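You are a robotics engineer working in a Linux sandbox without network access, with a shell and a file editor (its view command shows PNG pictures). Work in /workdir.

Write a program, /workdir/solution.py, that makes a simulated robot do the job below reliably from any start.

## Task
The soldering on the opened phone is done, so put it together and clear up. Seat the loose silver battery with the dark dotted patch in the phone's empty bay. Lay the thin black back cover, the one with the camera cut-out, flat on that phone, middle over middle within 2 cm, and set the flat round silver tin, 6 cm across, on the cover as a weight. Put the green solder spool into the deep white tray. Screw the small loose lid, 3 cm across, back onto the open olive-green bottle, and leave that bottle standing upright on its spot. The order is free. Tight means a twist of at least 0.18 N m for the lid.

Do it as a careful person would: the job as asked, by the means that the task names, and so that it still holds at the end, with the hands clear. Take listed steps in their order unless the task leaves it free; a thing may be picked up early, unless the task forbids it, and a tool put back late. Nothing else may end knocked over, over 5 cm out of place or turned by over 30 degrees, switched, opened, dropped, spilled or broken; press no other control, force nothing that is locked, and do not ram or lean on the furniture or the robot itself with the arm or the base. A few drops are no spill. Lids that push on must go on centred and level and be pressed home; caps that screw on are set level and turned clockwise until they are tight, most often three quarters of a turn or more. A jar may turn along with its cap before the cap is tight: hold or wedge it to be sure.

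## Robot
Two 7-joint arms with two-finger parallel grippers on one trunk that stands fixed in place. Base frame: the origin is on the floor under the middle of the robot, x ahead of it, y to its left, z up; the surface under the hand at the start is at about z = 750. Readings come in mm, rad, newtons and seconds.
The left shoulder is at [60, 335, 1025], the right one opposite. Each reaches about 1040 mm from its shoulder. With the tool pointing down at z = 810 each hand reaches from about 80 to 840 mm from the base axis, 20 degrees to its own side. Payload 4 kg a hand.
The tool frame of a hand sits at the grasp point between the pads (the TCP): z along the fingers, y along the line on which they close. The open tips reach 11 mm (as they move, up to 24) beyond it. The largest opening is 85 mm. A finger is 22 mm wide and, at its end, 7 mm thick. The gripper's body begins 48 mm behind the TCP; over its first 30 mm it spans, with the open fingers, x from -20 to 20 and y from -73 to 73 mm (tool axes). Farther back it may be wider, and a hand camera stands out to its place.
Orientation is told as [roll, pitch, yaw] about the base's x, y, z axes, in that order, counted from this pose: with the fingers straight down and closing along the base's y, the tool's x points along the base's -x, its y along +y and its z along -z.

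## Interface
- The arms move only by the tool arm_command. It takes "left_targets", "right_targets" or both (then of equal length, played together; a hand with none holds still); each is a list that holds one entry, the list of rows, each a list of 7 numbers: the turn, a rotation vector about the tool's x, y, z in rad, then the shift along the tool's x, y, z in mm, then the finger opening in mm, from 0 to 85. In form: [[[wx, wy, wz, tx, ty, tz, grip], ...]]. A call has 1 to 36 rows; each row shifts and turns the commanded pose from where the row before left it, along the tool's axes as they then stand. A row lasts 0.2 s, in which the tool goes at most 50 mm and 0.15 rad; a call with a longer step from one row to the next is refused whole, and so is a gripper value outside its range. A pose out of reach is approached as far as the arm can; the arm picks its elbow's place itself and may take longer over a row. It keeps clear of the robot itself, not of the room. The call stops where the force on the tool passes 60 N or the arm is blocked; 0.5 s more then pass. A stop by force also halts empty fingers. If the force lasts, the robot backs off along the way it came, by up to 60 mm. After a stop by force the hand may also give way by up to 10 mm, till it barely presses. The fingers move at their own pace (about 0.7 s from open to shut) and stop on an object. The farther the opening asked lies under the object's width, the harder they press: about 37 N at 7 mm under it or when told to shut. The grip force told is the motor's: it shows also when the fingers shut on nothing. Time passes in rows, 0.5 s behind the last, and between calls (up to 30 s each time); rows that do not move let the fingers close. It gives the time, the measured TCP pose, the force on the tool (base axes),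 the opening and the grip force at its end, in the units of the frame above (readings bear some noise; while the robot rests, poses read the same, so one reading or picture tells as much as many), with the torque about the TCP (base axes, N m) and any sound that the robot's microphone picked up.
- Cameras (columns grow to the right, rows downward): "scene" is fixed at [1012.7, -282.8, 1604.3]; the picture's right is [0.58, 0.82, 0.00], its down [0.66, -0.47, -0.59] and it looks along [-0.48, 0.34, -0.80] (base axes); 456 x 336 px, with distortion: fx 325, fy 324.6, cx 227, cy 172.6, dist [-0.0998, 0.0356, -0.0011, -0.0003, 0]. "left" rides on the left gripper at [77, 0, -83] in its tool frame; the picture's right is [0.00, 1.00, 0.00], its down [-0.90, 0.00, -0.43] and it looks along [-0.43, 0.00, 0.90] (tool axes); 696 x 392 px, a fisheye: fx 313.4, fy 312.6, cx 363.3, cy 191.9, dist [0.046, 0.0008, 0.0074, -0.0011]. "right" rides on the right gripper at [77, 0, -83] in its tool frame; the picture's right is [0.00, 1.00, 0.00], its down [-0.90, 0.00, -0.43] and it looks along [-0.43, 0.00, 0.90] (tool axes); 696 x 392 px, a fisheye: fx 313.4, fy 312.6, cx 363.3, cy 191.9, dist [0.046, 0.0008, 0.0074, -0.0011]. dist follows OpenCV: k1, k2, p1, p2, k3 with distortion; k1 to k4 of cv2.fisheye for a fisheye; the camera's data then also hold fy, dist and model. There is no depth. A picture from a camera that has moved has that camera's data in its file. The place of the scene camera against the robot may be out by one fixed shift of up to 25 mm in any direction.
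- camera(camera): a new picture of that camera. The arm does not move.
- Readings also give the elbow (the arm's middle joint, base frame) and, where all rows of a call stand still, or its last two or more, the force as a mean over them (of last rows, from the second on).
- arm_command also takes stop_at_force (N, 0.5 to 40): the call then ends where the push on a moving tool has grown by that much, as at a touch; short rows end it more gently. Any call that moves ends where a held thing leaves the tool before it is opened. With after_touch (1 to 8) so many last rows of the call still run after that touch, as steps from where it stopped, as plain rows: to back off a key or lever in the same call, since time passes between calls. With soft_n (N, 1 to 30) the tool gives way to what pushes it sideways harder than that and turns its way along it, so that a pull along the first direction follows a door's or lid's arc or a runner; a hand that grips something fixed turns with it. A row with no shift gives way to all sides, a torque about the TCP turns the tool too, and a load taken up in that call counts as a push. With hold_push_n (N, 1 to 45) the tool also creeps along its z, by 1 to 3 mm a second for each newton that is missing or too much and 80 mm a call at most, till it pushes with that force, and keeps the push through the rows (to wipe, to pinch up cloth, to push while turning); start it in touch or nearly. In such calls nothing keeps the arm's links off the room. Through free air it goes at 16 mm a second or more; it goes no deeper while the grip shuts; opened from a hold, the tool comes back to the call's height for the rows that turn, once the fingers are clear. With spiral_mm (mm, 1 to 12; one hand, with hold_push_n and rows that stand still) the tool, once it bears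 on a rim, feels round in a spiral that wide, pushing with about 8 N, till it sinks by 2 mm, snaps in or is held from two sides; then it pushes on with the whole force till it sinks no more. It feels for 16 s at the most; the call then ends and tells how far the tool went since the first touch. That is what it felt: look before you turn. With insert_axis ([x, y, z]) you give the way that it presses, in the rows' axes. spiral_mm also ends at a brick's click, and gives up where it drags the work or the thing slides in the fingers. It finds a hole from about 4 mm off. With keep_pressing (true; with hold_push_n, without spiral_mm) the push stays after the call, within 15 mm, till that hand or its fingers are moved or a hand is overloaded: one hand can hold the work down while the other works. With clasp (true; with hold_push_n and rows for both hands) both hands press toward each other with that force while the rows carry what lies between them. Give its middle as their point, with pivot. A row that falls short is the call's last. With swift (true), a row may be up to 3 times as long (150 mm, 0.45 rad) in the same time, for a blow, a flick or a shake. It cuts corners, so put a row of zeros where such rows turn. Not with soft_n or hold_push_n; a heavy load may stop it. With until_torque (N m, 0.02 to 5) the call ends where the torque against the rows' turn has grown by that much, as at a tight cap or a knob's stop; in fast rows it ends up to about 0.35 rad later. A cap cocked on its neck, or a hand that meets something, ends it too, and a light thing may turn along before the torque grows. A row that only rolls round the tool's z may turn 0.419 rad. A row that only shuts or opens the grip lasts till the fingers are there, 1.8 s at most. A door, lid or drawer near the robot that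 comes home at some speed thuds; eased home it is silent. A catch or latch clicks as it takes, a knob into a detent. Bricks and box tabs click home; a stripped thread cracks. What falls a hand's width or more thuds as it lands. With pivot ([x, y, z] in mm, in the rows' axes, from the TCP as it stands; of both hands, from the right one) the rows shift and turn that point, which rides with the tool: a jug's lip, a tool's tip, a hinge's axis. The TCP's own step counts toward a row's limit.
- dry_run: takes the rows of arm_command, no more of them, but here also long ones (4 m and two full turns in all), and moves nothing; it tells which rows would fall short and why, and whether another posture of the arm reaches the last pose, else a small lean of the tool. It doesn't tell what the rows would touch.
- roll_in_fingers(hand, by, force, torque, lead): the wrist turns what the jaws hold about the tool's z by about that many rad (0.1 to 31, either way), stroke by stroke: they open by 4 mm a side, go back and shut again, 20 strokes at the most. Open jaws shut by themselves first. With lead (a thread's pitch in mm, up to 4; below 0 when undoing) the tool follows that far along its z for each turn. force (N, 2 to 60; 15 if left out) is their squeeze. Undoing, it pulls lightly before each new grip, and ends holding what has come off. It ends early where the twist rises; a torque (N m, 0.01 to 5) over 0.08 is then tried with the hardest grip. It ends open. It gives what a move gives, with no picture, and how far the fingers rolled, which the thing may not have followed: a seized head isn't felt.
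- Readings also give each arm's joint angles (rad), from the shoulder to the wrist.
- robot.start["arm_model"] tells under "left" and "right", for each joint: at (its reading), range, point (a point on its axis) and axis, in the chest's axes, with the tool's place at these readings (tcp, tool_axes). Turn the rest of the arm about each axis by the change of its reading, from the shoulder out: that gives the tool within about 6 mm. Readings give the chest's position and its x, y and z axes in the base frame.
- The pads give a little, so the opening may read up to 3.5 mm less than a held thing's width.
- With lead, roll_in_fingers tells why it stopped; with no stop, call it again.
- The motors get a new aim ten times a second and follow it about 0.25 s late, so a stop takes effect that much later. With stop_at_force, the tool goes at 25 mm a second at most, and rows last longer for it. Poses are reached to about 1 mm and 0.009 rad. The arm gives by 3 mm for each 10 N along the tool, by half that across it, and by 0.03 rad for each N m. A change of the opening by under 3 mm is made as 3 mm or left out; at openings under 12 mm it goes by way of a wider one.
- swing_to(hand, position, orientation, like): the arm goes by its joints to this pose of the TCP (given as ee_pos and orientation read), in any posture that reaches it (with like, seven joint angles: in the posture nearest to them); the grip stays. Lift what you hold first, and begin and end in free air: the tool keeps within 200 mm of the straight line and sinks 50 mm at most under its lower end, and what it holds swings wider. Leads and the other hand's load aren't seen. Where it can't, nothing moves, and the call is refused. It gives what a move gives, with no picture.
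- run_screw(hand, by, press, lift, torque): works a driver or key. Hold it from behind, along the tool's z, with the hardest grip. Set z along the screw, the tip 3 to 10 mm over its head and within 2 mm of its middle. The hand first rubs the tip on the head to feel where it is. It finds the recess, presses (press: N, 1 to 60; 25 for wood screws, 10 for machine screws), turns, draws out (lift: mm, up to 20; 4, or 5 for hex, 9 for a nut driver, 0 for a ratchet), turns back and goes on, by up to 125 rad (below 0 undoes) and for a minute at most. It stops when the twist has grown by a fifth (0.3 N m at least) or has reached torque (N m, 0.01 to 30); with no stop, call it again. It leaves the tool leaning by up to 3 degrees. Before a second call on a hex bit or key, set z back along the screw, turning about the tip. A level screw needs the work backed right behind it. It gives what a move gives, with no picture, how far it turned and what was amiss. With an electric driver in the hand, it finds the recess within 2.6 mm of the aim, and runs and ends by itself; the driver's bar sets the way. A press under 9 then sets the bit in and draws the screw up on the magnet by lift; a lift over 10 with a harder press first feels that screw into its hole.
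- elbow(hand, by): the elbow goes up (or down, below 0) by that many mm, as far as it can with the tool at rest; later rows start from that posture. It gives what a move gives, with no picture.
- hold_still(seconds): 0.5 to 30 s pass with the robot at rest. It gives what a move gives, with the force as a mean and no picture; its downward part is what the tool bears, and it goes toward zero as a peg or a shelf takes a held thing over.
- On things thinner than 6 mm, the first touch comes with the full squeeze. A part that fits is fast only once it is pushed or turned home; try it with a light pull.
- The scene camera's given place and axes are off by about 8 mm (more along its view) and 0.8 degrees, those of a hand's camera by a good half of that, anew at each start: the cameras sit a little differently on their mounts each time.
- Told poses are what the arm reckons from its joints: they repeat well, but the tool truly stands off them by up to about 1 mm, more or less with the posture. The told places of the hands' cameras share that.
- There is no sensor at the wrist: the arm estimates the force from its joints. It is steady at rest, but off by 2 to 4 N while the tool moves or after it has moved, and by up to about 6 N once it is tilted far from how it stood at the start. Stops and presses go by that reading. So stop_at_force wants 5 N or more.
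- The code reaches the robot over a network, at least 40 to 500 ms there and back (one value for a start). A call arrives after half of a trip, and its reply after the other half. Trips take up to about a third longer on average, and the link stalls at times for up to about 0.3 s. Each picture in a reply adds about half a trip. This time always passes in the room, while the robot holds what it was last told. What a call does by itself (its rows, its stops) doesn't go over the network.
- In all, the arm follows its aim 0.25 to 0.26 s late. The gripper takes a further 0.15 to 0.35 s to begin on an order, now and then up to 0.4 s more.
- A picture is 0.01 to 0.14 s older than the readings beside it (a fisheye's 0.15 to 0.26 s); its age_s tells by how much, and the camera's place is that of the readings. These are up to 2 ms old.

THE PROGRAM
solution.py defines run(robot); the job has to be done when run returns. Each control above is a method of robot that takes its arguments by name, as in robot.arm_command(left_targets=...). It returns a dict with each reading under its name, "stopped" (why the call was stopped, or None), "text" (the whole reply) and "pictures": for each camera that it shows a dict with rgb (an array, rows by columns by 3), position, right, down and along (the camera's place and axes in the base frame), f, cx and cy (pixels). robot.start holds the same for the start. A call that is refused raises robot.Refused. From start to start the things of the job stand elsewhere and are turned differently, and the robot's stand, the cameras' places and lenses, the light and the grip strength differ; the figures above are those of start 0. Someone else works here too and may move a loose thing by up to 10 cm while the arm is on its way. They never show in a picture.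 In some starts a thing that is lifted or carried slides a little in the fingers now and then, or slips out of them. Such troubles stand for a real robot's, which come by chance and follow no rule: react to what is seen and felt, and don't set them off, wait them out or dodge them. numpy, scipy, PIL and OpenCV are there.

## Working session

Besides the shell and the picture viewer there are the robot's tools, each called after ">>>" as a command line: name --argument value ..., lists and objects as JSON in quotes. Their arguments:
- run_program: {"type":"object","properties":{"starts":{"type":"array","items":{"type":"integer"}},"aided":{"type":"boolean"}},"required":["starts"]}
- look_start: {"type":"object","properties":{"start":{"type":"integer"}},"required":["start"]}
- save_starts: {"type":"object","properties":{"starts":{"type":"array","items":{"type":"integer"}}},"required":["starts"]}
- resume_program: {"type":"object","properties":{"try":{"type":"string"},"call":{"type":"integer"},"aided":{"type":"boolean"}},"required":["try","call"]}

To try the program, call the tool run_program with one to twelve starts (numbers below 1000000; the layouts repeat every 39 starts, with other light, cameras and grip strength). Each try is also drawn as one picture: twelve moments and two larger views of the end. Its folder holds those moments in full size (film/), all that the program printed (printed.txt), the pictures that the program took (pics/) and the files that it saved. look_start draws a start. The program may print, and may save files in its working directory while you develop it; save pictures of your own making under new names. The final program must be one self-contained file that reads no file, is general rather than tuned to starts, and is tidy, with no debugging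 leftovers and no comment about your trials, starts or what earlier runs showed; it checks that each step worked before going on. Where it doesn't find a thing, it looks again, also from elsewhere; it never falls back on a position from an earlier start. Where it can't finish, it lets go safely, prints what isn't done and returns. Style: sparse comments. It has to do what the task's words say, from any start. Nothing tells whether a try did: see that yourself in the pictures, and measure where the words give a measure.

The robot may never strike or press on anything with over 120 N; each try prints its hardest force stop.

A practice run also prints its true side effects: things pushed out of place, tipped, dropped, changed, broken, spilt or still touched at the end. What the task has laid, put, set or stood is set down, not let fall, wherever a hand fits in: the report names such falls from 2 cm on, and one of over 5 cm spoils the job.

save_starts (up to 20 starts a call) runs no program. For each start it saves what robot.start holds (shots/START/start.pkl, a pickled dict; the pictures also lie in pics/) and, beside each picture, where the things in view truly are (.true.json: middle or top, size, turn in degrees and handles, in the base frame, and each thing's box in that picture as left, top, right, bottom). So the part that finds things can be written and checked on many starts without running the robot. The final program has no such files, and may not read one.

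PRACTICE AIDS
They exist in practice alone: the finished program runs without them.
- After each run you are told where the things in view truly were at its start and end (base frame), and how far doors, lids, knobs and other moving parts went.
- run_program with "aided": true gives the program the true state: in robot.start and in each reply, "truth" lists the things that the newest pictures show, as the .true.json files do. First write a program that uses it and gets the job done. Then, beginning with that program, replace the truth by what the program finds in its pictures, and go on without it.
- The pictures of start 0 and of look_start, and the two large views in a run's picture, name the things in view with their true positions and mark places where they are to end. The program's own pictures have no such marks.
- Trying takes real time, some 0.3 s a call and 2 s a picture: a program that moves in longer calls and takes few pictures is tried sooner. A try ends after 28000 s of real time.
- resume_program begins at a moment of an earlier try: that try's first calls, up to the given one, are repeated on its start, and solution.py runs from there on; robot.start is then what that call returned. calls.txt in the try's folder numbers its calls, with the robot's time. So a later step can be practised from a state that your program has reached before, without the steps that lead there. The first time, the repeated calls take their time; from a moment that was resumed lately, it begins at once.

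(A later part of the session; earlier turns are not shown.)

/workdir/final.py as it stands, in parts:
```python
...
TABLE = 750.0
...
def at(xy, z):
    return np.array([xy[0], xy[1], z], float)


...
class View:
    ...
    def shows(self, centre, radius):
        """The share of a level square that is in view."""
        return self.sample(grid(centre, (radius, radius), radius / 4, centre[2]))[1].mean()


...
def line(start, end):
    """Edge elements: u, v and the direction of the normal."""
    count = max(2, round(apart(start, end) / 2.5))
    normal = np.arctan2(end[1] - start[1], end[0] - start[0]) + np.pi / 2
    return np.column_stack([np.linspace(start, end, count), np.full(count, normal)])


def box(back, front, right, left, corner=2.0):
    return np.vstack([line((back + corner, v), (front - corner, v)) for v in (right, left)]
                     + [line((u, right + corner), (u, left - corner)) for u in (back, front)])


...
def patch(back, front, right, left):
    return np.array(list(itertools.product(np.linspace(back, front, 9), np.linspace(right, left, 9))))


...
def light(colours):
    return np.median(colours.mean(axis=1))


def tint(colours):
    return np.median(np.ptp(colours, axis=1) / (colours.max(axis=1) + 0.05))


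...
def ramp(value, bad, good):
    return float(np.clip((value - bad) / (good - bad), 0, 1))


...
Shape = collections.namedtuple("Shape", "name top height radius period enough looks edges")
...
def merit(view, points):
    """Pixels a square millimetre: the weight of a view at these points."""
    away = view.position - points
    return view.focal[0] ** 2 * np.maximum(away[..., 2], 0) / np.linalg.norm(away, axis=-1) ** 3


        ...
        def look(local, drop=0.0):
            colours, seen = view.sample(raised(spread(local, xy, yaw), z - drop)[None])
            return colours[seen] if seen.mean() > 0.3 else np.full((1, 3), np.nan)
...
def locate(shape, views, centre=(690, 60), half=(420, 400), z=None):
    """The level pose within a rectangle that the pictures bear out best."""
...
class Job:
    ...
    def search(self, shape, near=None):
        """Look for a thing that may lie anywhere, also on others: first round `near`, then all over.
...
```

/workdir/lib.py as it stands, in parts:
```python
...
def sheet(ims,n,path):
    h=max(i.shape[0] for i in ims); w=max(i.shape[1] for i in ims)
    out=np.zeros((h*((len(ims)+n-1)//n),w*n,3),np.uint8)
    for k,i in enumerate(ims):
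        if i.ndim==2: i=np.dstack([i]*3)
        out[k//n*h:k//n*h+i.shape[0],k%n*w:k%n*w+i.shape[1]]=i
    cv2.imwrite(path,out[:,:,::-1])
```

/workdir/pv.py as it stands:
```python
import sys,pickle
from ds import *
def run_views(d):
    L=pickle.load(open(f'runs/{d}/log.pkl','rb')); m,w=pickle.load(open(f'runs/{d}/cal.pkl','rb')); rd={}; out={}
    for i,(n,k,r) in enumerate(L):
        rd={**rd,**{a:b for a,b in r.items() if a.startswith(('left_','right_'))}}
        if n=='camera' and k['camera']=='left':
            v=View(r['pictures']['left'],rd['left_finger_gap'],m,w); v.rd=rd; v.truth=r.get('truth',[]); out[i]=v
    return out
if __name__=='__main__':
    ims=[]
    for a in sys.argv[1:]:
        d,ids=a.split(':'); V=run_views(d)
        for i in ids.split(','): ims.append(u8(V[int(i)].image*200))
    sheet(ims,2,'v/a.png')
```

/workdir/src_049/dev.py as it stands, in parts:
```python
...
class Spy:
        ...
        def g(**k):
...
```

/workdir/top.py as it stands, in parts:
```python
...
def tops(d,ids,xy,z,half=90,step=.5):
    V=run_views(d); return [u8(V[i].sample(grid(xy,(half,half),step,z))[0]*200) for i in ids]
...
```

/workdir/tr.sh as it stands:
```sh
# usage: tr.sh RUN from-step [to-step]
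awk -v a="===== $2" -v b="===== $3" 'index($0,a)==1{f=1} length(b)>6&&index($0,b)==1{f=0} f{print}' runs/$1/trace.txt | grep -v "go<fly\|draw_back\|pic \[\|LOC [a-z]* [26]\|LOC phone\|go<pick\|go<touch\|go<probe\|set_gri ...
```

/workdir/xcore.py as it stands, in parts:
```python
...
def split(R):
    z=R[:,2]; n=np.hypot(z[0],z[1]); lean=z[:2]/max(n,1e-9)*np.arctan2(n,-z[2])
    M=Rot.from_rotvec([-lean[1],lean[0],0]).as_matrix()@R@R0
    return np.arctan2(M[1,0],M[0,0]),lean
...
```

```bash
cd /workdir && python pv.py 049_start138:184,195,198,201; cat top.py | head -30; ls runs/049_start138/film
```

```text
import sys
from pv import *
def tops(d,ids,xy,z,half=90,step=.5):
    V=run_views(d); return [u8(V[i].sample(grid(xy,(half,half),step,z))[0]*200) for i in ids]
if __name__=='__main__':
    sheet(tops('042_start133',(240,243,261,258),(700,40),776)+tops('042_start44',(359,362,365,380),(622,262),776,45,.25),4,'v/a.png')
00_0s.png
01_30s.png
02_64s.png
03_94s.png
04_124s.png
05_159s.png
06_188s.png
07_235s.png
08_296s.png
09_377s.png
10_457s.png
11_557s.png
```

View /workdir/v/a.png

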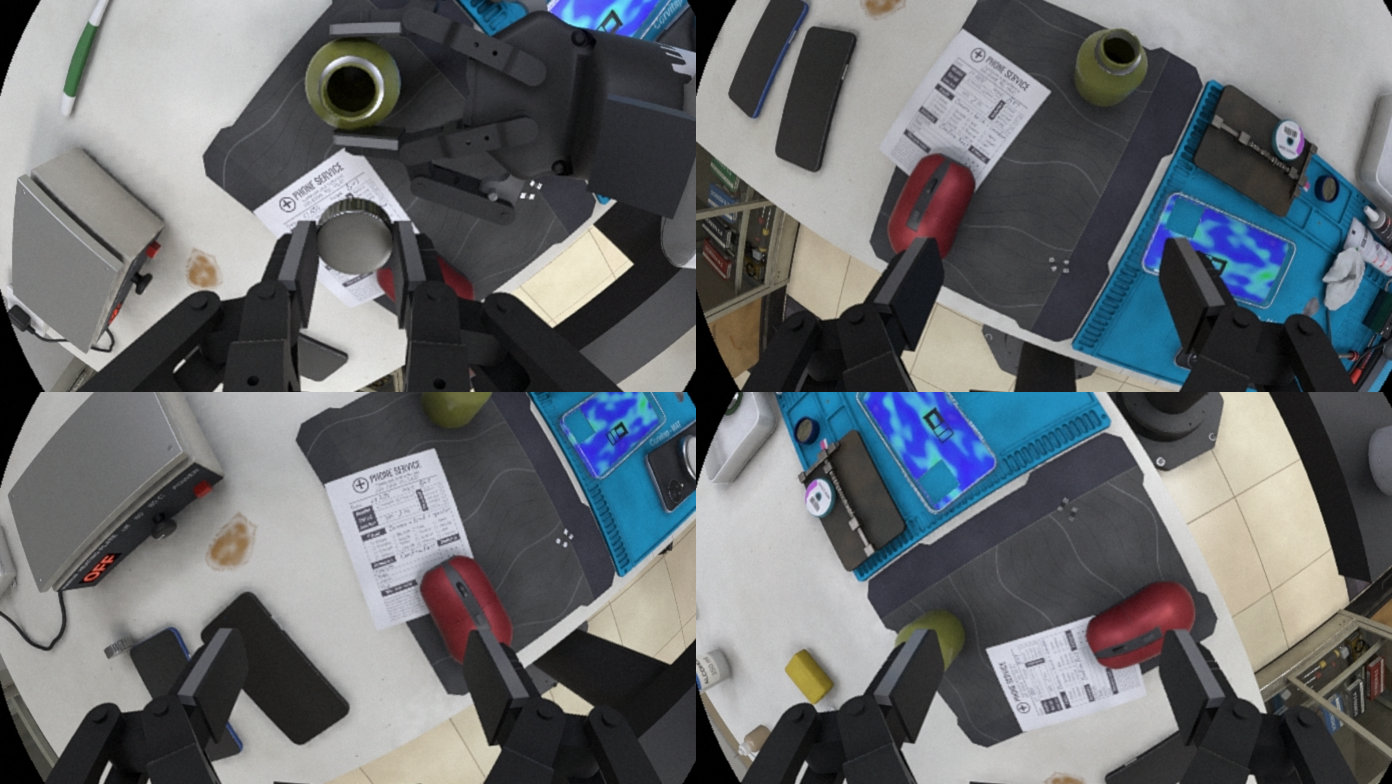

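```bash
cd /workdir && ls runs/042_start44/film; python - <<'E'
import cv2,numpy as np
def pair(a,b):
    A,B=(cv2.imread(x).astype(np.float32) for x in(a,b)); print(A.shape)
    d=np.abs(cv2.GaussianBlur(A-B,(0,0),0.8)).max(2)
    return np.hstack([cv2.resize(x,None,fx=1.6,fy=1.6,interpolation=cv2.INTER_CUBIC) for x in (B,np.dstack([d*6]*3))])
import glob
f=sorted(glob.glob('runs/049_start138/film/*')); g=sorted(glob.glob('runs/042_start44/film/*'))
cv2.imwrite('v/a.png',np.clip(np.vstack([pair(f[6],f[9]),pair(g[5],g[-1])]),0,255))
E
```

```text
00_0s.png
01_53s.png
02_95s.png
03_155s.png
04_216s.png
05_301s.png
06_415s.png
07_587s.png
08_765s.png
09_951s.png
10_1112s.png
11_1258s.png
(400, 640, 3)
(400, 640, 3)[ WARN:0@0.143] global loadsave.cpp:1063 imwrite_ Unsupported depth image for selected encoder is fallbacked to CV_8U.
```

View /workdir/v/a.png

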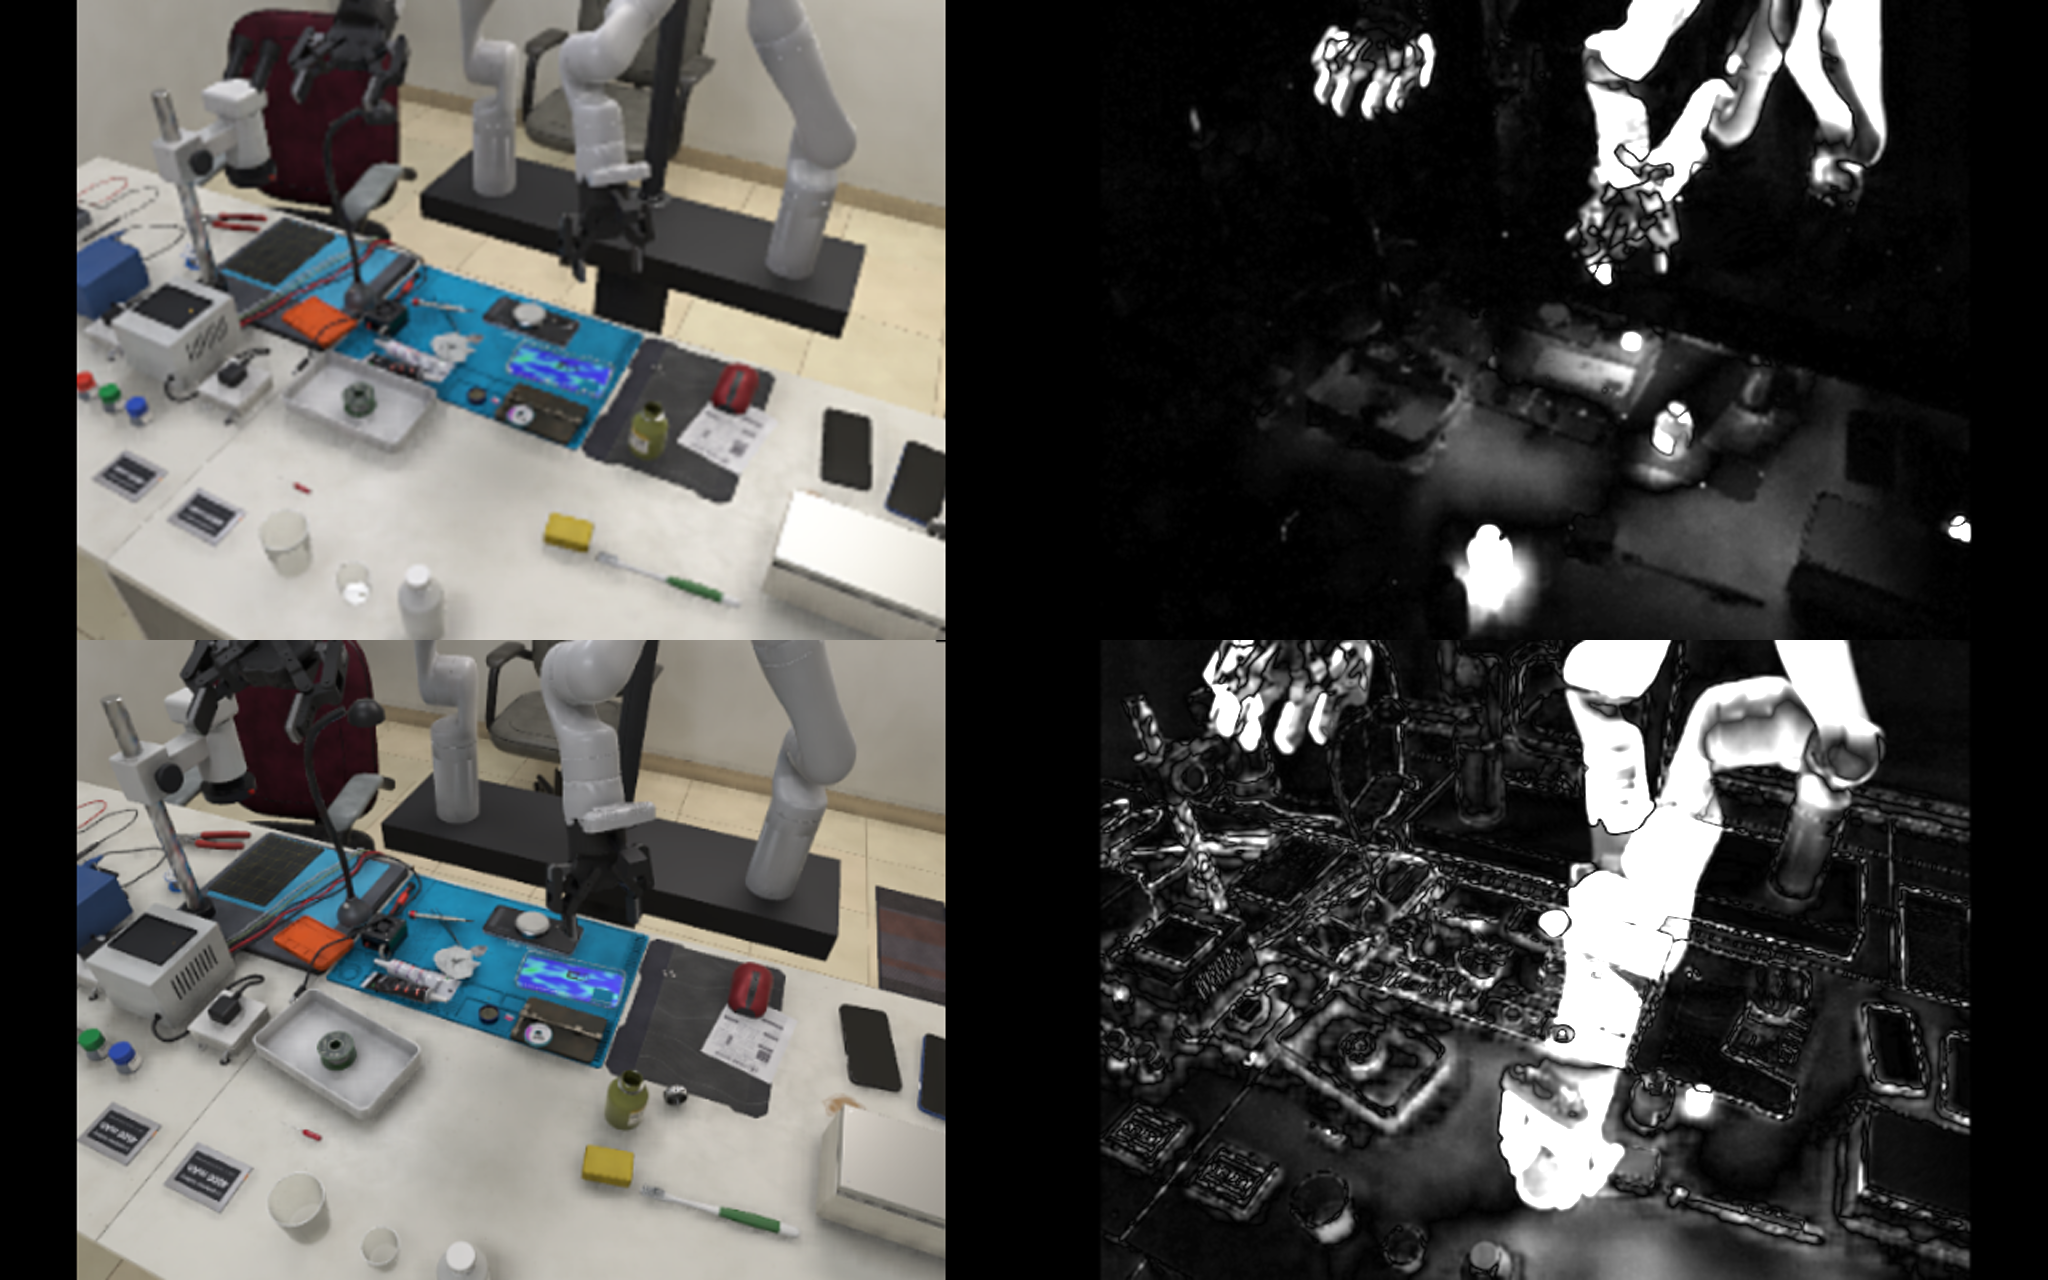

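```bash
cd /workdir && sh tr.sh 049_start137 close_bottle return_bottle | grep -v "close_in\|LOC bottle 1" | head -90
```

```text
===== close_bottle
183 t280 l set_grip<grip<pick [769.4, 108.7, 798.7] F [1.9, -1.4, 1.8] g 51.2
184 t282 l go<carry<move_bottle [768.8, 109.8, 835.8] F [3.4, -1.9, -1.7] g 51.2
185 t285 l go<carry<move_bottle [702.8, 232.3, 836.6] F [1.6, -0.3, -1.6] g 51.2
186 t286 l go<set_down<move_bottle [703.1, 232.5, 828.6] F [0.5, -0.2, -1.0] g 51.2
187 t289 l touch<set_down<move_bottle [703.9, 232.8, 798.9] F [2.2, -0.2, 1.2] g 51.2 T
188 t291 l set_grip<set_down<move_bottle [703.0, 232.2, 799.0] F [2.0, -1.8, 1.8] g 59.6
     LOC lid 1 0.99 [411.4  99.6] 0.0 z762.5   
197 t304 l touch<pick<start_lid [410.4, 98.4, 775.6] F [0.0, 1.5, 2.2] g 48.4 T
199 t306 l set_grip<grip<pick [412.1, 99.9, 780.2] F [1.0, 0.1, 0.6] g 31.2
200 t307 l go<carry<carry_round [412.8, 101.2, 827.1] F [1.7, 1.0, 1.4] g 31.2
201 t309 l go<carry<carry_round [412.2, 184.0, 826.1] F [2.5, -2.1, 3.3] g 31.2
202 t310 l go<carry<carry_round [412.3, 183.9, 826.2] F [2.6, -2.2, 3.2] g 31.2
203 t312 l go<carry<carry_round [633.9, 312.6, 825.9] F [-1.1, 0.7, 2.2] g 31.2
204 t316 r swing<steady_bottle<start_lid [625.3, 164.2, 965.0] F [-0.6, 2.1, -3.1] g 29.6 q [0.7, 0.8, -0.0, 1.8, 0.0, -0.7, 0.0] 
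205 t318 r go<steady_bottle<start_lid [646.9, 183.0, 827.4] F [-3.1, 1.6, -2.9] g 85.2
206 t320 l go<steady_bottle<start_lid [666.9, 274.8, 894.9] F [0.7, -0.8, 0.0] g 31.2
213 t326 r set_grip<steady_bottle<start_lid [696.7, 227.5, 806.0] F [-1.5, 1.8, -1.8] g 50.0
215 t331 l go<steady_bottle<start_lid [702.9, 231.9, 895.2] F [1.7, -0.2, 0.1] g 31.2
216 t332 l go<start_lid<close_bottle [702.4, 232.4, 873.6] F [0.8, 1.1, 1.8] g 31.2
217 t336 l touch<start_lid<close_bottle [702.6, 232.1, 845.5] F [1.4, 1.4, 4.4] g 31.2
218 t337 l touch<start_lid<close_bottle [702.5, 232.0, 845.5] F [1.2, 1.8, 2.2] g 31.2 T
220 t340 l touch<start_lid<close_bottle [702.6, 231.9, 845.6] F [0.7, -1.4, 2.2] g 31.2 T
221 t341 l start_lid<close_bottle [703.0, 231.8, 845.5] F [-1.8, -0.9, 9.6] g 31.2
222 t348 l close_bottle [698.1, 231.8, 837.9] F [0.0, 1.5, -1.2] g 45.6 q [0.0, 1.0, -0.3, 0.9, 0.3, 1.2, -0.2]  1.606 2
223 t352 l go<close_bottle [702.6, 230.0, 853.2] F [1.0, -1.2, 0.9] g 46.0
224 t369 l close_bottle [693.2, 237.8, 862.5] F [2.1, 0.2, 1.9] g 0.0 q [0.2, 0.9, 0.0, 1.0, -0.0, 1.2, -1.5] the grip shut on not
!!!!! let_go the lid does not come tight
225 t371 l set_grip<release_bottle<let_go [693.2, 237.8, 862.5] F [2.1, 0.1, 2.0] g 49.6
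226 t372 l go<release_bottle<let_go [693.2, 238.2, 905.0] F [0.4, -0.7, 0.9] g 49.6
227 t373 l go<release_bottle<let_go [632.8, 310.1, 905.2] F [2.7, -0.2, 0.9] g 49.6
228 t374 r set_grip<release_bottle<let_go [696.5, 227.4, 806.0] F [-0.8, 0.5, -1.0] g 85.2
229 t377 r go<release_bottle<let_go [642.7, 178.6, 958.5] F [-2.3, 0.7, -1.7] g 85.2
230 t381 r swing<park_right<release_bottle [729.7, -190.1, 1240.7] F [-2.7, 1.9, -0.9] g 85.2 q [0.2, 0.2, -0.0, 1.5, 0.0, 0.3, 0.
!!!!! let_go the bottle turns out to be open
     LOC lid 1 0.00 [396.1 103.1] 0.0 z762.5   LOW
     SET lid 2 0.44 [416.2 -28.9] 0.0 z764.4   LOW
     SET lid 6 0.91 [404.9  18.6] 0.0 z758.5   
     SET lid 6 0.87 [640.  231.1] 0.0 z762.4   
     LOC lid 1 0.82 [643.5 229.2] 0.0 z762.4   
278 t447 l touch<pick<start_lid [644.5, 229.3, 775.6] F [1.0, -0.5, 3.6] g 48.4 T
280 t449 l set_grip<grip<pick [643.6, 229.2, 780.0] F [2.0, 1.1, 1.0] g 31.6
281 t450 l go<carry<carry_round [643.3, 230.0, 826.9] F [1.3, 0.9, 1.0] g 31.6
282 t452 l go<carry<carry_round [631.4, 310.6, 826.0] F [1.3, 0.4, 2.0] g 31.6
283 t456 r swing<steady_bottle<start_lid [623.8, 163.0, 965.4] F [-1.3, 2.3, -3.1] g 85.2 q [0.7, 0.8, -0.0, 1.8, -0.0, -0.7, 0.0]
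284 t457 r go<steady_bottle<start_lid [645.8, 182.5, 826.8] F [-0.3, 1.2, -0.8] g 85.2
285 t459 l go<steady_bottle<start_lid [665.2, 272.7, 895.0] F [1.2, 1.2, 0.3] g 31.6
292 t466 r set_grip<steady_bottle<start_lid [696.0, 226.6, 805.5] F [-0.5, 2.0, -2.1] g 50.0
294 t471 l go<steady_bottle<start_lid [702.2, 230.7, 895.0] F [2.3, 0.8, 0.3] g 31.6
295 t472 l go<start_lid<close_bottle [702.1, 230.9, 872.8] F [3.0, -0.5, 1.6] g 31.6
296 t474 l touch<start_lid<close_bottle [703.1, 230.9, 860.3] F [0.6, -1.4, 2.5] g 31.6 T
297 t476 l start_lid<close_bottle [703.0, 231.1, 860.1] F [-0.1, -2.3, 9.9] g 31.6
298 t493 l start_lid<close_bottle [697.7, 230.6, 859.9] F [3.0, -4.0, 7.3] g 31.6
299 t495 l start_lid<close_bottle [697.7, 234.7, 867.6] F [0.8, -0.1, 0.7] g 31.6
300 t496 l go<start_lid<close_bottle [705.3, 230.5, 872.4] F [0.8, 0.8, -0.4] g 31.6
301 t498 l touch<start_lid<close_bottle [705.2, 230.7, 860.2] F [0.9, -0.5, 3.7] g 31.6 T
302 t499 l start_lid<close_bottle [706.0, 230.5, 860.1] F [-0.5, -1.6, 9.2] g 31.6
303 t516 l start_lid<close_bottle [700.1, 230.6, 859.9] F [2.1, -1.8, 8.4] g 31.6
304 t518 l start_lid<close_bottle [699.1, 234.6, 867.9] F [2.1, 0.8, -0.1] g 31.6
305 t519 l go<start_lid<close_bottle [700.1, 230.5, 873.1] F [1.2, 0.2, 1.6] g 31.6
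306 t521 l touch<start_lid<close_bottle [700.4, 230.4, 860.3] F [0.8, -1.4, 4.0] g 31.6 T
307 t522 l start_lid<close_bottle [700.2, 230.7, 860.1] F [0.0, -1.7, 9.9] g 31.6
308 t539 l start_lid<close_bottle [695.2, 229.8, 860.0] F [0.7, -3.7, 7.4] g 31.6
309 t541 l start_lid<close_bottle [693.9, 233.3, 867.9] F [2.4, -0.9, 0.1] g 31.6
310 t542 l go<start_lid<close_bottle [703.0, 234.4, 872.1] F [0.7, -1.8, 1.6] g 31.6
311 t544 l touch<start_lid<close_bottle [703.1, 234.0, 860.3] F [1.7, 0.5, 4.2] g 31.6 T
312 t546 l start_lid<close_bottle [703.4, 234.1, 860.1] F [0.8, 0.0, 10.3] g 31.6
313 t562 l start_lid<close_bottle [697.8, 232.2, 860.0] F [2.8, -3.3, 8.4] g 31.6
314 t565 l start_lid<close_bottle [696.0, 234.3, 868.3] F [1.1, 1.3, -1.7] g 31.6
315 t566 l go<start_lid<close_bottle [702.3, 227.9, 872.2] F [2.4, 0.3, 0.7] g 31.6
316 t568 l touch<start_lid<close_bottle [703.5, 227.6, 860.1] F [1.1, 1.5, 3.4] g 31.6 T
317 t569 l start_lid<close_bottle [703.5, 227.8, 860.0] F [-0.1, 0.9, 10.5] g 31.6
318 t586 l start_lid<close_bottle [697.5, 225.6, 859.9] F [3.0, -3.3, 10.9] g 31.6
319 t588 l start_lid<close_bottle [696.3, 226.6, 867.4] F [1.5, 1.0, -1.3] g 31.6
!!!!! let_go the lid does not find the thread
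320 t589 l go<release_bottle<let_go [696.6, 226.7, 904.9] F [0.6, 1.8, 0.8] g 31.6
321 t590 l go<release_bottle<let_go [633.7, 310.1, 905.9] F [3.3, -0.6, 1.6] g 31.6
322 t592 r set_grip<release_bottle<let_go [695.8, 226.6, 805.2] F [-2.0, 2.2, -1.2] g 85.2
323 t594 r go<release_bottle<let_go [642.7, 178.9, 958.2] F [-0.9, 1.4, -1.5] g 85.2
324 t598 r swing<park_right<release_bottle [729.7, -190.1, 1240.2] F [-2.9, 1.0, -0.2] g 85.2 q [0.2, 0.2, -0.0, 1.5, 0.0, 0.3, -0
325 t600 l go<carry<let_go [633.4, 310.3, 826.4] F [2.0, 1.0, 1.8] g 0.0 q  stopped in row 6 : the held thing left the tool; the c
     SET lid 2 0.89 [635.9 307.6] 0.0 z760.4   
     LOC lid 1 0.93 [634.6 307.8] 0.0 z760.4   
339 t621 l touch<pick<turn_lid_over [634.3, 308.1, 773.8] F [-0.2, -0.7, 2.7] g 48.4 T
341 t623 l set_grip<grip<pick [634.9, 307.3, 778.4] F [0.4, 1.7, 0.5] g 31.2
342 t625 l go<turn_lid_over<close_bottle [634.6, 307.7, 895.1] F [2.7, 0.2, -1.1] g 31.2
343 t629 l go<turn_lid_over<close_bottle [600.3, 201.0, 1150.2] F [-2.0, -0.5, 0.2] g 31.2
344 t630 l go<turn_lid_over<close_bottle [600.2, 201.0, 1150.3] F [-1.9, -0.5, 0.3] g 31.2
345 t632 r set_grip<turn_lid_over<close_bottle [729.7, -190.2, 1240.2] F [-1.7, 3.0, 0.0] g 48.4
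346 t637 r swing<turn_lid_over<close_bottle [599.9, 78.5, 1150.6] F [-0.5, 0.2, -4.9] g 48.4 q [0.1, 0.8, -0.1, 1.4, -1.6, 1.4, 0.
```

```bash
cd /workdir && sh tr.sh 049_start145 lay_cover close_bottle | head -60; sh tr.sh 049_start139 stow_spool seat_battery | head -30; sh tr.sh 049_start146 weigh_cover close_bottle | tail -4
```

```text
===== lay_cover
     LOC cover 1 0.90 [549.   54.8] -85.8 z765.5   
88 t161 l touch<pick<lay [549.8, 54.3, 772.1] F [-0.3, 0.0, 2.2] g 85.8 T
90 t164 l set_grip<grip<pick [549.2, 54.4, 777.0] F [1.3, -1.2, 3.7] g 74.5
91 t165 l go<carry<carry_round [548.3, 55.1, 807.5] F [-0.3, -1.6, -2.8] g 74.5
92 t167 l go<carry<carry_round [423.4, -34.3, 808.0] F [-0.7, -2.5, -1.2] g 68.9 q  stopped in row 7 : the held thing left the too
!!!!! let_go  (stopped in row 7 : the held thing left the tool; the commanded pose is now the measured one)
     SET cover 2 0.89 [436. -22.] -89.2 z759.5 [ 0. -4.]  
106 t190 l touch<probe<nudge [435.8, -21.7, 786.1] F [-0.3, -2.0, 0.4] g 20.3 T
107 t193 l go<nudge<lay_cover [426.9, -33.9, 785.6] F [1.9, 2.9, 6.8] g 20.6
109 t196 l touch<probe<nudge [423.8, -35.6, 786.1] F [-1.9, -0.8, 1.8] g 20.3 T
     LOC cover 1 0.92 [430.6 -29.6] -92.4 z759.5   
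114 t206 l touch<probe<nudge [430.5, -29.7, 786.1] F [-2.0, 0.5, 0.3] g 19.9 T
115 t208 l go<nudge<lay_cover [426.9, -33.3, 785.9] F [3.2, 0.7, 6.0] g 20.3
117 t212 l touch<probe<nudge [424.5, -35.3, 786.0] F [0.1, -1.6, 1.8] g 19.9 T
     LOC cover 1 0.91 [430.4 -29.8] -92.4 z759.5   
122 t221 l touch<probe<nudge [430.2, -30.2, 786.1] F [-0.9, -1.8, 0.8] g 19.9 T
123 t223 l go<nudge<lay_cover [427.6, -32.7, 786.1] F [3.8, 1.6, 6.2] g 20.3
125 t226 l touch<probe<nudge [423.3, -35.8, 786.0] F [0.7, -1.7, 2.0] g 19.9 T
     LOC cover 1 0.91 [430.4 -30.4] -92.3 z759.5   
!!!!! let_go the cover is not squarely on the phone
134 t240 l touch<probe<nudge [430.8, -30.5, 785.9] F [-3.1, -1.1, 0.9] g 19.6 T
135 t242 l go<nudge<lay_cover [427.2, -33.9, 785.9] F [3.8, 2.6, 5.9] g 19.9
137 t246 l touch<probe<nudge [423.9, -35.2, 786.0] F [-0.3, 0.1, 4.3] g 19.6 T
     LOC cover 1 0.92 [430.2 -30.4] -92.0 z759.5   
===== weigh_cover
     LOC tin 1 0.97 [697.8 283. ] 0.0 z764.0   
146 t261 l touch<pick<weigh_cover [698.0, 282.6, 766.2] F [-1.2, -3.2, 2.5] g 78.0 T
148 t264 l set_grip<grip<pick [697.7, 284.0, 772.7] F [-0.9, -3.0, 0.0] g 59.1
149 t265 l go<carry<weigh_cover [698.2, 284.3, 825.0] F [0.7, -1.9, -2.2] g 59.1
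150 t269 l go<carry<weigh_cover [399.0, 1.3, 825.2] F [-0.9, 0.5, -1.3] g 59.1
     LOC cover 1 0.95 [428.8 -31.8] -92.1 z759.5   
152 t270 l go<carry<weigh_cover [400.2, 1.1, 825.0] F [-0.7, -1.8, -1.9] g 59.1
153 t272 l go<carry<weigh_cover [431.4, -30.4, 825.1] F [-2.2, -0.9, -2.3] g 59.1
154 t273 l go<set_down<weigh_cover [430.3, -30.1, 812.3] F [-0.5, -2.1, -0.5] g 59.1
155 t276 l touch<set_down<weigh_cover [432.1, -30.7, 784.9] F [-0.8, -2.0, 2.1] g 59.1 T
156 t277 l set_grip<set_down<weigh_cover [430.8, -30.5, 785.0] F [0.1, -2.4, 1.3] g 67.9
     LOC tin 1 0.94 [430.3 -33.1] 0.0 z776.2   
===== stow_spool
     LOC spool 1 0.99 [444.8 202.1] 0.0 z778.0   
25 t59 l touch<pick<stow_spool [444.5, 202.2, 797.4] F [2.8, -1.5, 4.8] g 68.4 T
27 t62 l touch<pick<stow_spool [445.2, 202.2, 798.0] F [3.8, -2.0, 3.0] g 68.4 T
     SET spool 2 0.99 [471.2 217.2] 0.0 z779.2   
!!!!! let_go the fingers did not get round the spool
     LOC spool 1 0.98 [471.2 216.8] 0.0 z779.1   
42 t91 l touch<pick<stow_spool [472.1, 216.5, 772.1] F [-1.5, 0.8, 2.5] g 68.4 T
44 t94 l set_grip<grip<pick [471.1, 216.9, 779.0] F [-1.0, 0.8, 1.6] g 49.2
45 t96 l go<carry<stow_spool [470.3, 216.9, 840.1] F [-0.5, 1.5, -1.7] g 49.2
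46 t100 l go<carry<stow_spool [694.8, -87.5, 839.7] F [0.8, 0.0, 0.6] g 49.2
     LOC tray 1 0.97 [ 761.  -113.2] 93.3 z782.0   
48 t102 l go<carry<stow_spool [693.9, -87.2, 839.2] F [0.8, 0.1, 0.7] g 49.2
49 t104 l go<carry<stow_spool [760.8, -113.2, 840.3] F [0.5, -0.7, 1.3] g 49.2
50 t105 l go<set_down<stow_spool [760.8, -113.4, 809.0] F [0.9, 0.2, 1.4] g 49.2
51 t109 l touch<set_down<stow_spool [761.1, -113.7, 781.0] F [0.8, 0.4, 1.9] g 49.2 T
52 t111 l set_grip<set_down<stow_spool [760.0, -113.5, 781.0] F [1.1, 0.3, 1.2] g 57.6
     LOC tray 1 0.96 [ 762.  -114.8] 94.1 z782.0   
     LOC spool 1 0.99 [ 761.  -111.9] 0.0 z781.1   
104 t231 l go<set_down<weigh_cover [371.1, -85.3, 815.1] F [-1.1, 0.4, -0.7] g 60.0
105 t235 l touch<set_down<weigh_cover [370.9, -85.7, 785.4] F [-0.1, 1.1, 0.4] g 60.0 T
106 t237 l set_grip<set_down<weigh_cover [370.9, -85.7, 785.4] F [0.0, 0.9, 0.1] g 68.8
     LOC tin 1 0.99 [371. -86.] 0.0 z776.6   
```

```bash
cd /workdir && python pv.py 049_start137:207,214,293 049_start146:$(grep "pic \['steady" runs/049_start146/trace.txt | head -1 | awk '{print $1}'); grep -n "^21[6-9]\|^22[0-4]" runs/049_start137/trace.txt | cut -c1-220;  sh tr.sh 049_start146 close_bottle return_bottle | grep -v "close_in\|LOC bottle 1" | head -40
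```

```text
276:216 t332 l go<start_lid<close_bottle [702.4, 232.4, 873.6] F [0.8, 1.1, 1.8] g 31.2 q    
277:217 t336 l touch<start_lid<close_bottle [702.6, 232.1, 845.5] F [1.4, 1.4, 4.4] g 31.2 q    
278:218 t337 l touch<start_lid<close_bottle [702.5, 232.0, 845.5] F [1.2, 1.8, 2.2] g 31.2 q  stopped in row 6 (left hand): the force on the tool changed by as much  
279:219 t338 l go<touch<start_lid [702.3, 232.2, 849.1] F [0.5, 0.8, -0.2] g 31.2 q    
280:220 t340 l touch<start_lid<close_bottle [702.6, 231.9, 845.6] F [0.7, -1.4, 2.2] g 31.2 q  stopped in row 5 (left hand): the force on the tool changed by as much  
281:221 t341 l start_lid<close_bottle [703.0, 231.8, 845.5] F [-1.8, -0.9, 9.6] g 31.2 q    
282:222 t348 l close_bottle [698.1, 231.8, 837.9] F [0.0, 1.5, -1.2] g 45.6 q [0.0, 1.0, -0.3, 0.9, 0.3, 1.2, -0.2]  1.606 2
283:223 t352 l go<close_bottle [702.6, 230.0, 853.2] F [1.0, -1.2, 0.9] g 46.0 q    
284:224 t369 l close_bottle [693.2, 237.8, 862.5] F [2.1, 0.2, 1.9] g 0.0 q [0.2, 0.9, 0.0, 1.0, -0.0, 1.2, -1.5] the grip shut on nothing 0.698 1
===== close_bottle
126 t271 l set_grip<grip<pick [798.9, -25.7, 798.5] F [0.4, -0.9, 0.7] g 51.6
127 t273 l go<carry<move_bottle [798.7, -24.1, 837.0] F [0.2, 0.4, -0.1] g 42.0 q  stopped in row 3 : the held thing left the tool
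!!!!! let_go  (stopped in row 3 : the held thing left the tool; the commanded pose is now the measured one)
134 t294 l swing<fly<look_round [674.9, -61.4, 965.6] F [1.0, 0.3, -0.9] g 85.2 q [0.8, 0.9, 0.5, 0.8, -0.2, 1.2, -0.6]   
155 t328 l set_grip<grip<pick [796.2, -28.3, 798.8] F [1.2, -1.0, 0.8] g 50.9
156 t330 l go<carry<move_bottle [795.2, -27.7, 836.4] F [1.1, -0.8, -0.7] g 50.9
157 t336 l go<carry<move_bottle [650.0, 212.4, 837.1] F [1.1, -0.4, -1.0] g 50.9
158 t337 l go<set_down<move_bottle [650.2, 212.3, 828.8] F [1.4, -0.1, -0.6] g 50.9
159 t341 l touch<set_down<move_bottle [651.2, 211.6, 798.8] F [1.6, 1.2, -0.2] g 50.9 T
160 t343 l set_grip<set_down<move_bottle [651.2, 211.6, 798.7] F [1.9, 1.1, -0.5] g 60.0
     LOC lid 1 0.98 [359.2  50.2] 0.0 z762.5   
169 t359 l touch<pick<start_lid [358.0, 50.6, 775.2] F [-0.4, 0.5, 1.4] g 48.4 T
171 t362 l set_grip<grip<pick [359.3, 50.4, 779.9] F [0.5, 1.2, -0.9] g 31.2
172 t364 l go<carry<carry_round [359.8, 50.6, 826.2] F [0.9, 1.1, -0.7] g 31.2
173 t366 l go<carry<carry_round [359.5, 134.6, 825.9] F [0.6, -1.6, -1.2] g 31.2
174 t367 l go<carry<carry_round [359.6, 134.6, 825.8] F [0.6, -1.5, -1.0] g 31.2
175 t371 l go<carry<carry_round [581.2, 289.4, 824.6] F [0.0, 0.2, 0.3] g 0.0 q  stopped in row 12 : the held thing left the tool;
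!!!!! let_go  (stopped in row 12 : the held thing left the tool; the commanded pose is now the measured one)
     SET lid 2 0.96 [570.1 280.6] 0.0 z761.1   
     LOC lid 1 0.99 [569.4 280.6] 0.0 z761.2   
193 t404 l touch<pick<lay [569.3, 279.8, 773.3] F [-0.2, -0.2, 1.4] g 47.2 T
195 t407 l set_grip<grip<pick [569.4, 281.1, 777.3] F [0.6, -0.4, -0.9] g 31.6
196 t409 l go<carry<carry_round [569.1, 281.3, 824.9] F [1.5, -0.4, -0.8] g 31.6
197 t412 l go<carry<carry_round [359.3, 134.5, 824.0] F [1.2, 0.1, -1.4] g 31.6
198 t413 l go<carry<carry_round [359.5, 134.6, 824.0] F [1.0, 0.3, -1.5] g 31.6
199 t415 l go<carry<carry_round [359.8, 50.2, 824.1] F [0.9, 1.0, -1.3] g 31.6
201 t417 l go<set_down<lay [359.0, 50.4, 807.8] F [-0.9, -0.6, -1.0] g 31.6
202 t421 l touch<set_down<lay [359.1, 50.8, 777.6] F [1.1, 0.0, -0.7] g 31.6 T
203 t423 l set_grip<set_down<lay [359.5, 50.3, 777.7] F [0.8, -0.3, -0.5] g 39.6
     LOC lid 1 0.98 [360.2  49.1] 0.0 z761.5   
     LOC lid 1 0.98 [359.9  49.3] 0.0 z761.5   
210 t435 l touch<pick<start_lid [360.4, 48.5, 775.2] F [0.1, -0.8, 1.0] g 48.4 T
212 t439 l touch<pick<start_lid [359.8, 49.7, 774.9] F [0.4, -0.9, 1.5] g 48.4 T
214 t442 l set_grip<grip<pick [360.4, 49.3, 780.0] F [0.8, 1.1, -0.8] g 31.6
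215 t444 l go<carry<carry_round [360.4, 49.5, 826.9] F [0.9, -0.2, -0.2] g 31.6
216 t446 l go<carry<carry_round [360.4, 134.7, 826.3] F [-0.3, 0.3, 0.7] g 31.6
217 t447 l go<carry<carry_round [360.4, 134.6, 826.3] F [-0.3, 0.4, 0.7] g 31.6
218 t450 l go<carry<carry_round [579.8, 290.0, 825.3] F [0.8, -0.4, -0.1] g 31.6
219 t455 r swing<steady_bottle<start_lid [575.4, 141.7, 965.6] F [-1.4, -2.6, -0.2] g 30.0 q [0.7, 0.7, -0.0, 2.0, 0.0, -0.8, 0.0]
```

View /workdir/v/a.png

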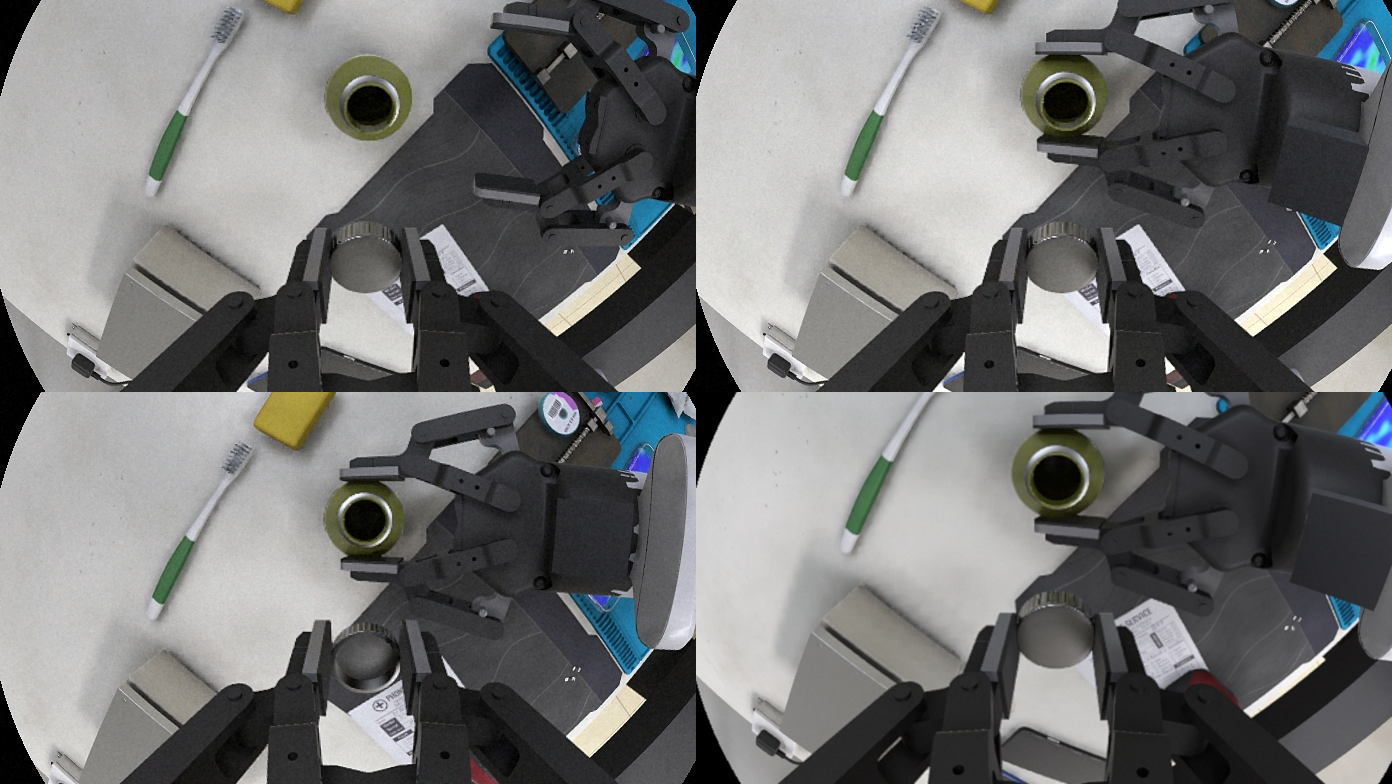

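```bash
cd /workdir && python - <<'E'
import glob,re
out=[]
for f in sorted(glob.glob('runs/0[34]*/trace.txt')):
    rim=last=None
    for l in open(f):
        m=re.search(r'\[([-\d.]+), ([-\d.]+), ([-\d.]+)\]',l)
        if ' go<start_lid' in l: rim=float(m.group(3))-12
        elif ' l start_lid' in l: last=float(m.group(3))
        elif ' l close_bottle' in l and rim and last: out.append((round(rim-last,1),f[5:17])); rim=None
out.sort(); print(len(out),out[:6],out[-8:])
E
python - <<'E'
import sys; sys.path.insert(0,'/workdir')
import os; os.chdir('/workdir')
from top import *
V=run_views('042_start44'); ids=[i for i in V if i>200 and V[i].shows(at((622,262),766),25)>.9]
ids=sorted(ids,key=lambda i:-merit(V[i],at((622,262),766)))[:12]; print(ids,[np.round(V[i].position-(622,262,766)) for i in ids])
W=run_views('049_start138'); print(np.round(W[198].position))
sheet(tops('042_start44',ids,(622,262),770,45,.25)[:7]+tops('049_start138',(198,),(560,660),770,90,.5),4,'v/a.png')
E
```

```text
51 [(0.6, '034_start28/'), (2.9, '038_start108'), (3.2, '041_start126'), (3.3, '048_start133'), (3.4, '049_start145'), (3.5, '037_start103')] [(6.0, '042_start134'), (6.5, '037_start110'), (6.6, '037_start104'), (6.8, '038_start119'), (6.9, '037_start113'), (8.0, '041_start128'), (8.4, '046_start133'), (16.1, '049_start137')]
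[308, 204, 499, 401, 442, 333, 248, 253, 250, 246, 359, 305] [array([ -2.,  10., 165.]), array([ 54., -82., 200.]), array([ 55., -83., 199.]), array([ 57., -82., 199.]), array([ 57., -82., 200.]), array([ 56., -84., 201.]), array([ 55., -81., 211.]), array([ 55., -81., 211.]), array([ 55., -81., 211.]), array([ 55., -81., 211.]), array([-62., -21., 264.]), array([-94.,  69., 263.])]
[ 571.  379. 1028.]
```

View /workdir/v/a.png

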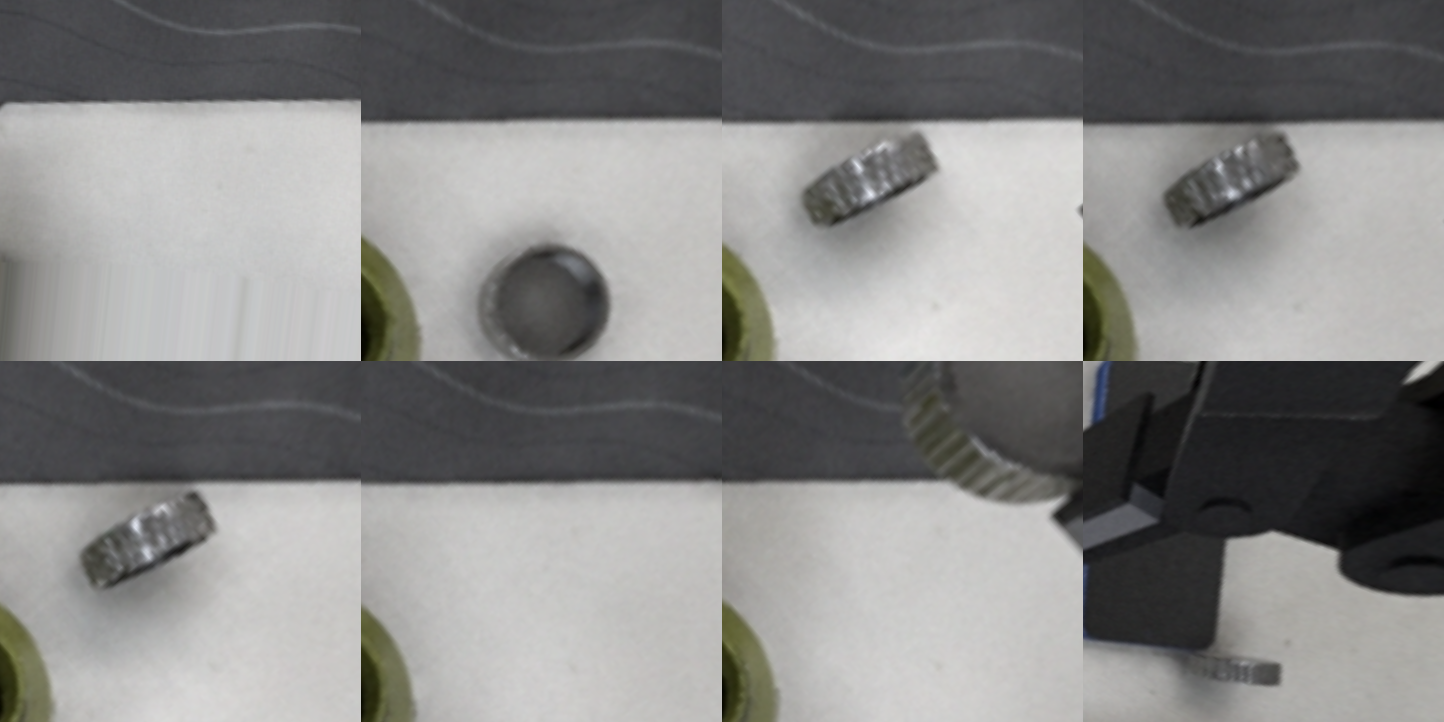

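```bash
cd /workdir && cat ds.py | head -30; cat > e9.py <<'E'
from pv import *
def like_on_edge(look):
    side=look(patch(-12,12,-3.5,3.5))
    return [ramp(tint(side),0.3,0.18),ramp(light(side),0.15,0.25),ramp(light(side),0.85,0.7)]
def stripes(us): return [line((u,-2.5),(u,2.5)) for u in us]
OE=Shape("lid on its edge",TABLE+19,19,17,np.pi,0.5,like_on_edge,np.vstack([box(-16.5,16.5,-5.8,5.8,1)]+stripes(range(-9,10,3))))
V=run_views('042_start44')
pics=[int(l.split()[0]) for l in open('runs/042_start44/trace.txt') if 'pic [' in l and 'look_round' in l]
print(pics)
for ids in([359,362],[401],[442],[499]):
    f=locate(OE,[V[i] for i in ids],(622,262),(45,45)); print(ids,np.round(f.xy,1),np.round(np.degrees(f.yaw)),round(f.score,2))
for d in ['049_start138','049_start137','049_start140','049_start143','049_start146']:
    W=run_views(d); ov=[W[i] for i in sorted(W)[:6]]; res=[]
    for x in range(380,1000,90):
        for y in range(-200,450,90):
            f=locate(OE,ov,(x,y),(45,45)); res.append((round(f.score,2),np.round(f.xy).tolist()))
    res.sort(reverse=True); print(d,res[:7],np.median([r[0] for r in res]))
E
python e9.py
```

```text
import pickle,glob,os,sys,time
import numpy as np,cv2
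from lib import sheet
_src=''.join(open('/workdir/src/'+f).read() for f in ('a_head.py','b_view.py','c_find.py') if os.path.exists('/workdir/src/'+f))
exec(compile(_src,'parts','exec'))
def shots(f):
    out=[];rd={};T={}
    for n,k,r in pickle.load(open(f,'rb')):
        rd={**rd,**{a:b for a,b in r.items() if a.startswith(('left_','right_'))}}
        for t in r.get('truth',[]):
            if t['name']=='lid' and t['centre'][0]>900: continue
            if t['name']=='white tray' and 'top' not in t: t={**t,'top':t['centre']}
            T={**T,t['name']:t}
        if n=='camera' and k['camera']=='left': out.append((r['pictures']['left'],rd,T))
    return [(p,r,{**T,**t}) for p,r,t in out]
RUNS=[f for f in sorted(glob.glob('/workdir/runs/01[56]*/log.pkl')) if '015_start9' not in f and 'start17' not in f]
def mount_of(f,S):
    c=f[:-7]+'mount2.npy'
    if not os.path.exists(c): np.save(c,calibrate([View(p,r['left_finger_gap']) for p,r,T in S]))
    return np.load(c)
def ctr(t): return np.array(t.get('top',t.get('centre')),float)
def u8(a): return np.clip(a,0,255).astype(np.uint8)

def views(f):
    S=shots(f); m=mount_of(f,S); w=np.median(np.concatenate([p['rgb'][20:120,250:450].reshape(-1,3) for p,r,T in S[3:5]]),0)
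    return [(View(p,r['left_finger_gap'],m,w),T) for p,r,T in S]
[63, 66, 91, 94, 198, 201, 227, 230, 302, 305, 359, 362, 474, 477, 507, 510, 534, 537, 544, 547, 578, 581]
[359, 362] [623.7 256.6] 124.0 0.4
[401] [622.3 254.8] 116.0 0.5
[442] [625.8 247. ] 114.0 0.46
[499] [622.  254.9] 116.0 0.58
049_start138 [(0.5, [683.0, -136.0]), (0.49, [483.0, -105.0]), (0.47, [455.0, 22.0]), (0.46, [453.0, 7.0]), (0.41, [397.0, -247.0]), (0.4, [681.0, -201.0]), (0.39, [699.0, -222.0])] 0.19
049_start137 [(0.57, [538.0, 352.0]), (0.47, [449.0, -104.0]), (0.46, [409.0, 23.0]), (0.44, [440.0, 4.0]), (0.43, [636.0, -171.0]), (0.41, [619.0, 46.0]), (0.4, [811.0, 258.0])] 0.22
049_start140 [(0.5, [583.0, -84.0]), (0.5, [390.0, 52.0]), (0.46, [944.0, -212.0]), (0.42, [334.0, 272.0]), (0.41, [468.0, 162.0]), (0.37, [580.0, -160.0]), (0.35, [567.0, 162.0])] 0.18
049_start143 [(0.51, [637.0, -163.0]), (0.5, [409.0, 64.0]), (0.49, [637.0, -95.0]), (0.42, [439.0, 52.0]), (0.41, [618.0, 140.0]), (0.39, [353.0, -239.0]), (0.37, [604.0, 69.0])] 0.215
049_start146 [(0.46, [398.0, -155.0]), (0.46, [389.0, -51.0]), (0.41, [452.0, 146.0]), (0.38, [563.0, 200.0]), (0.37, [552.0, -33.0]), (0.36, [566.0, 39.0]), (0.36, [500.0, 303.0])] 0.16
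```

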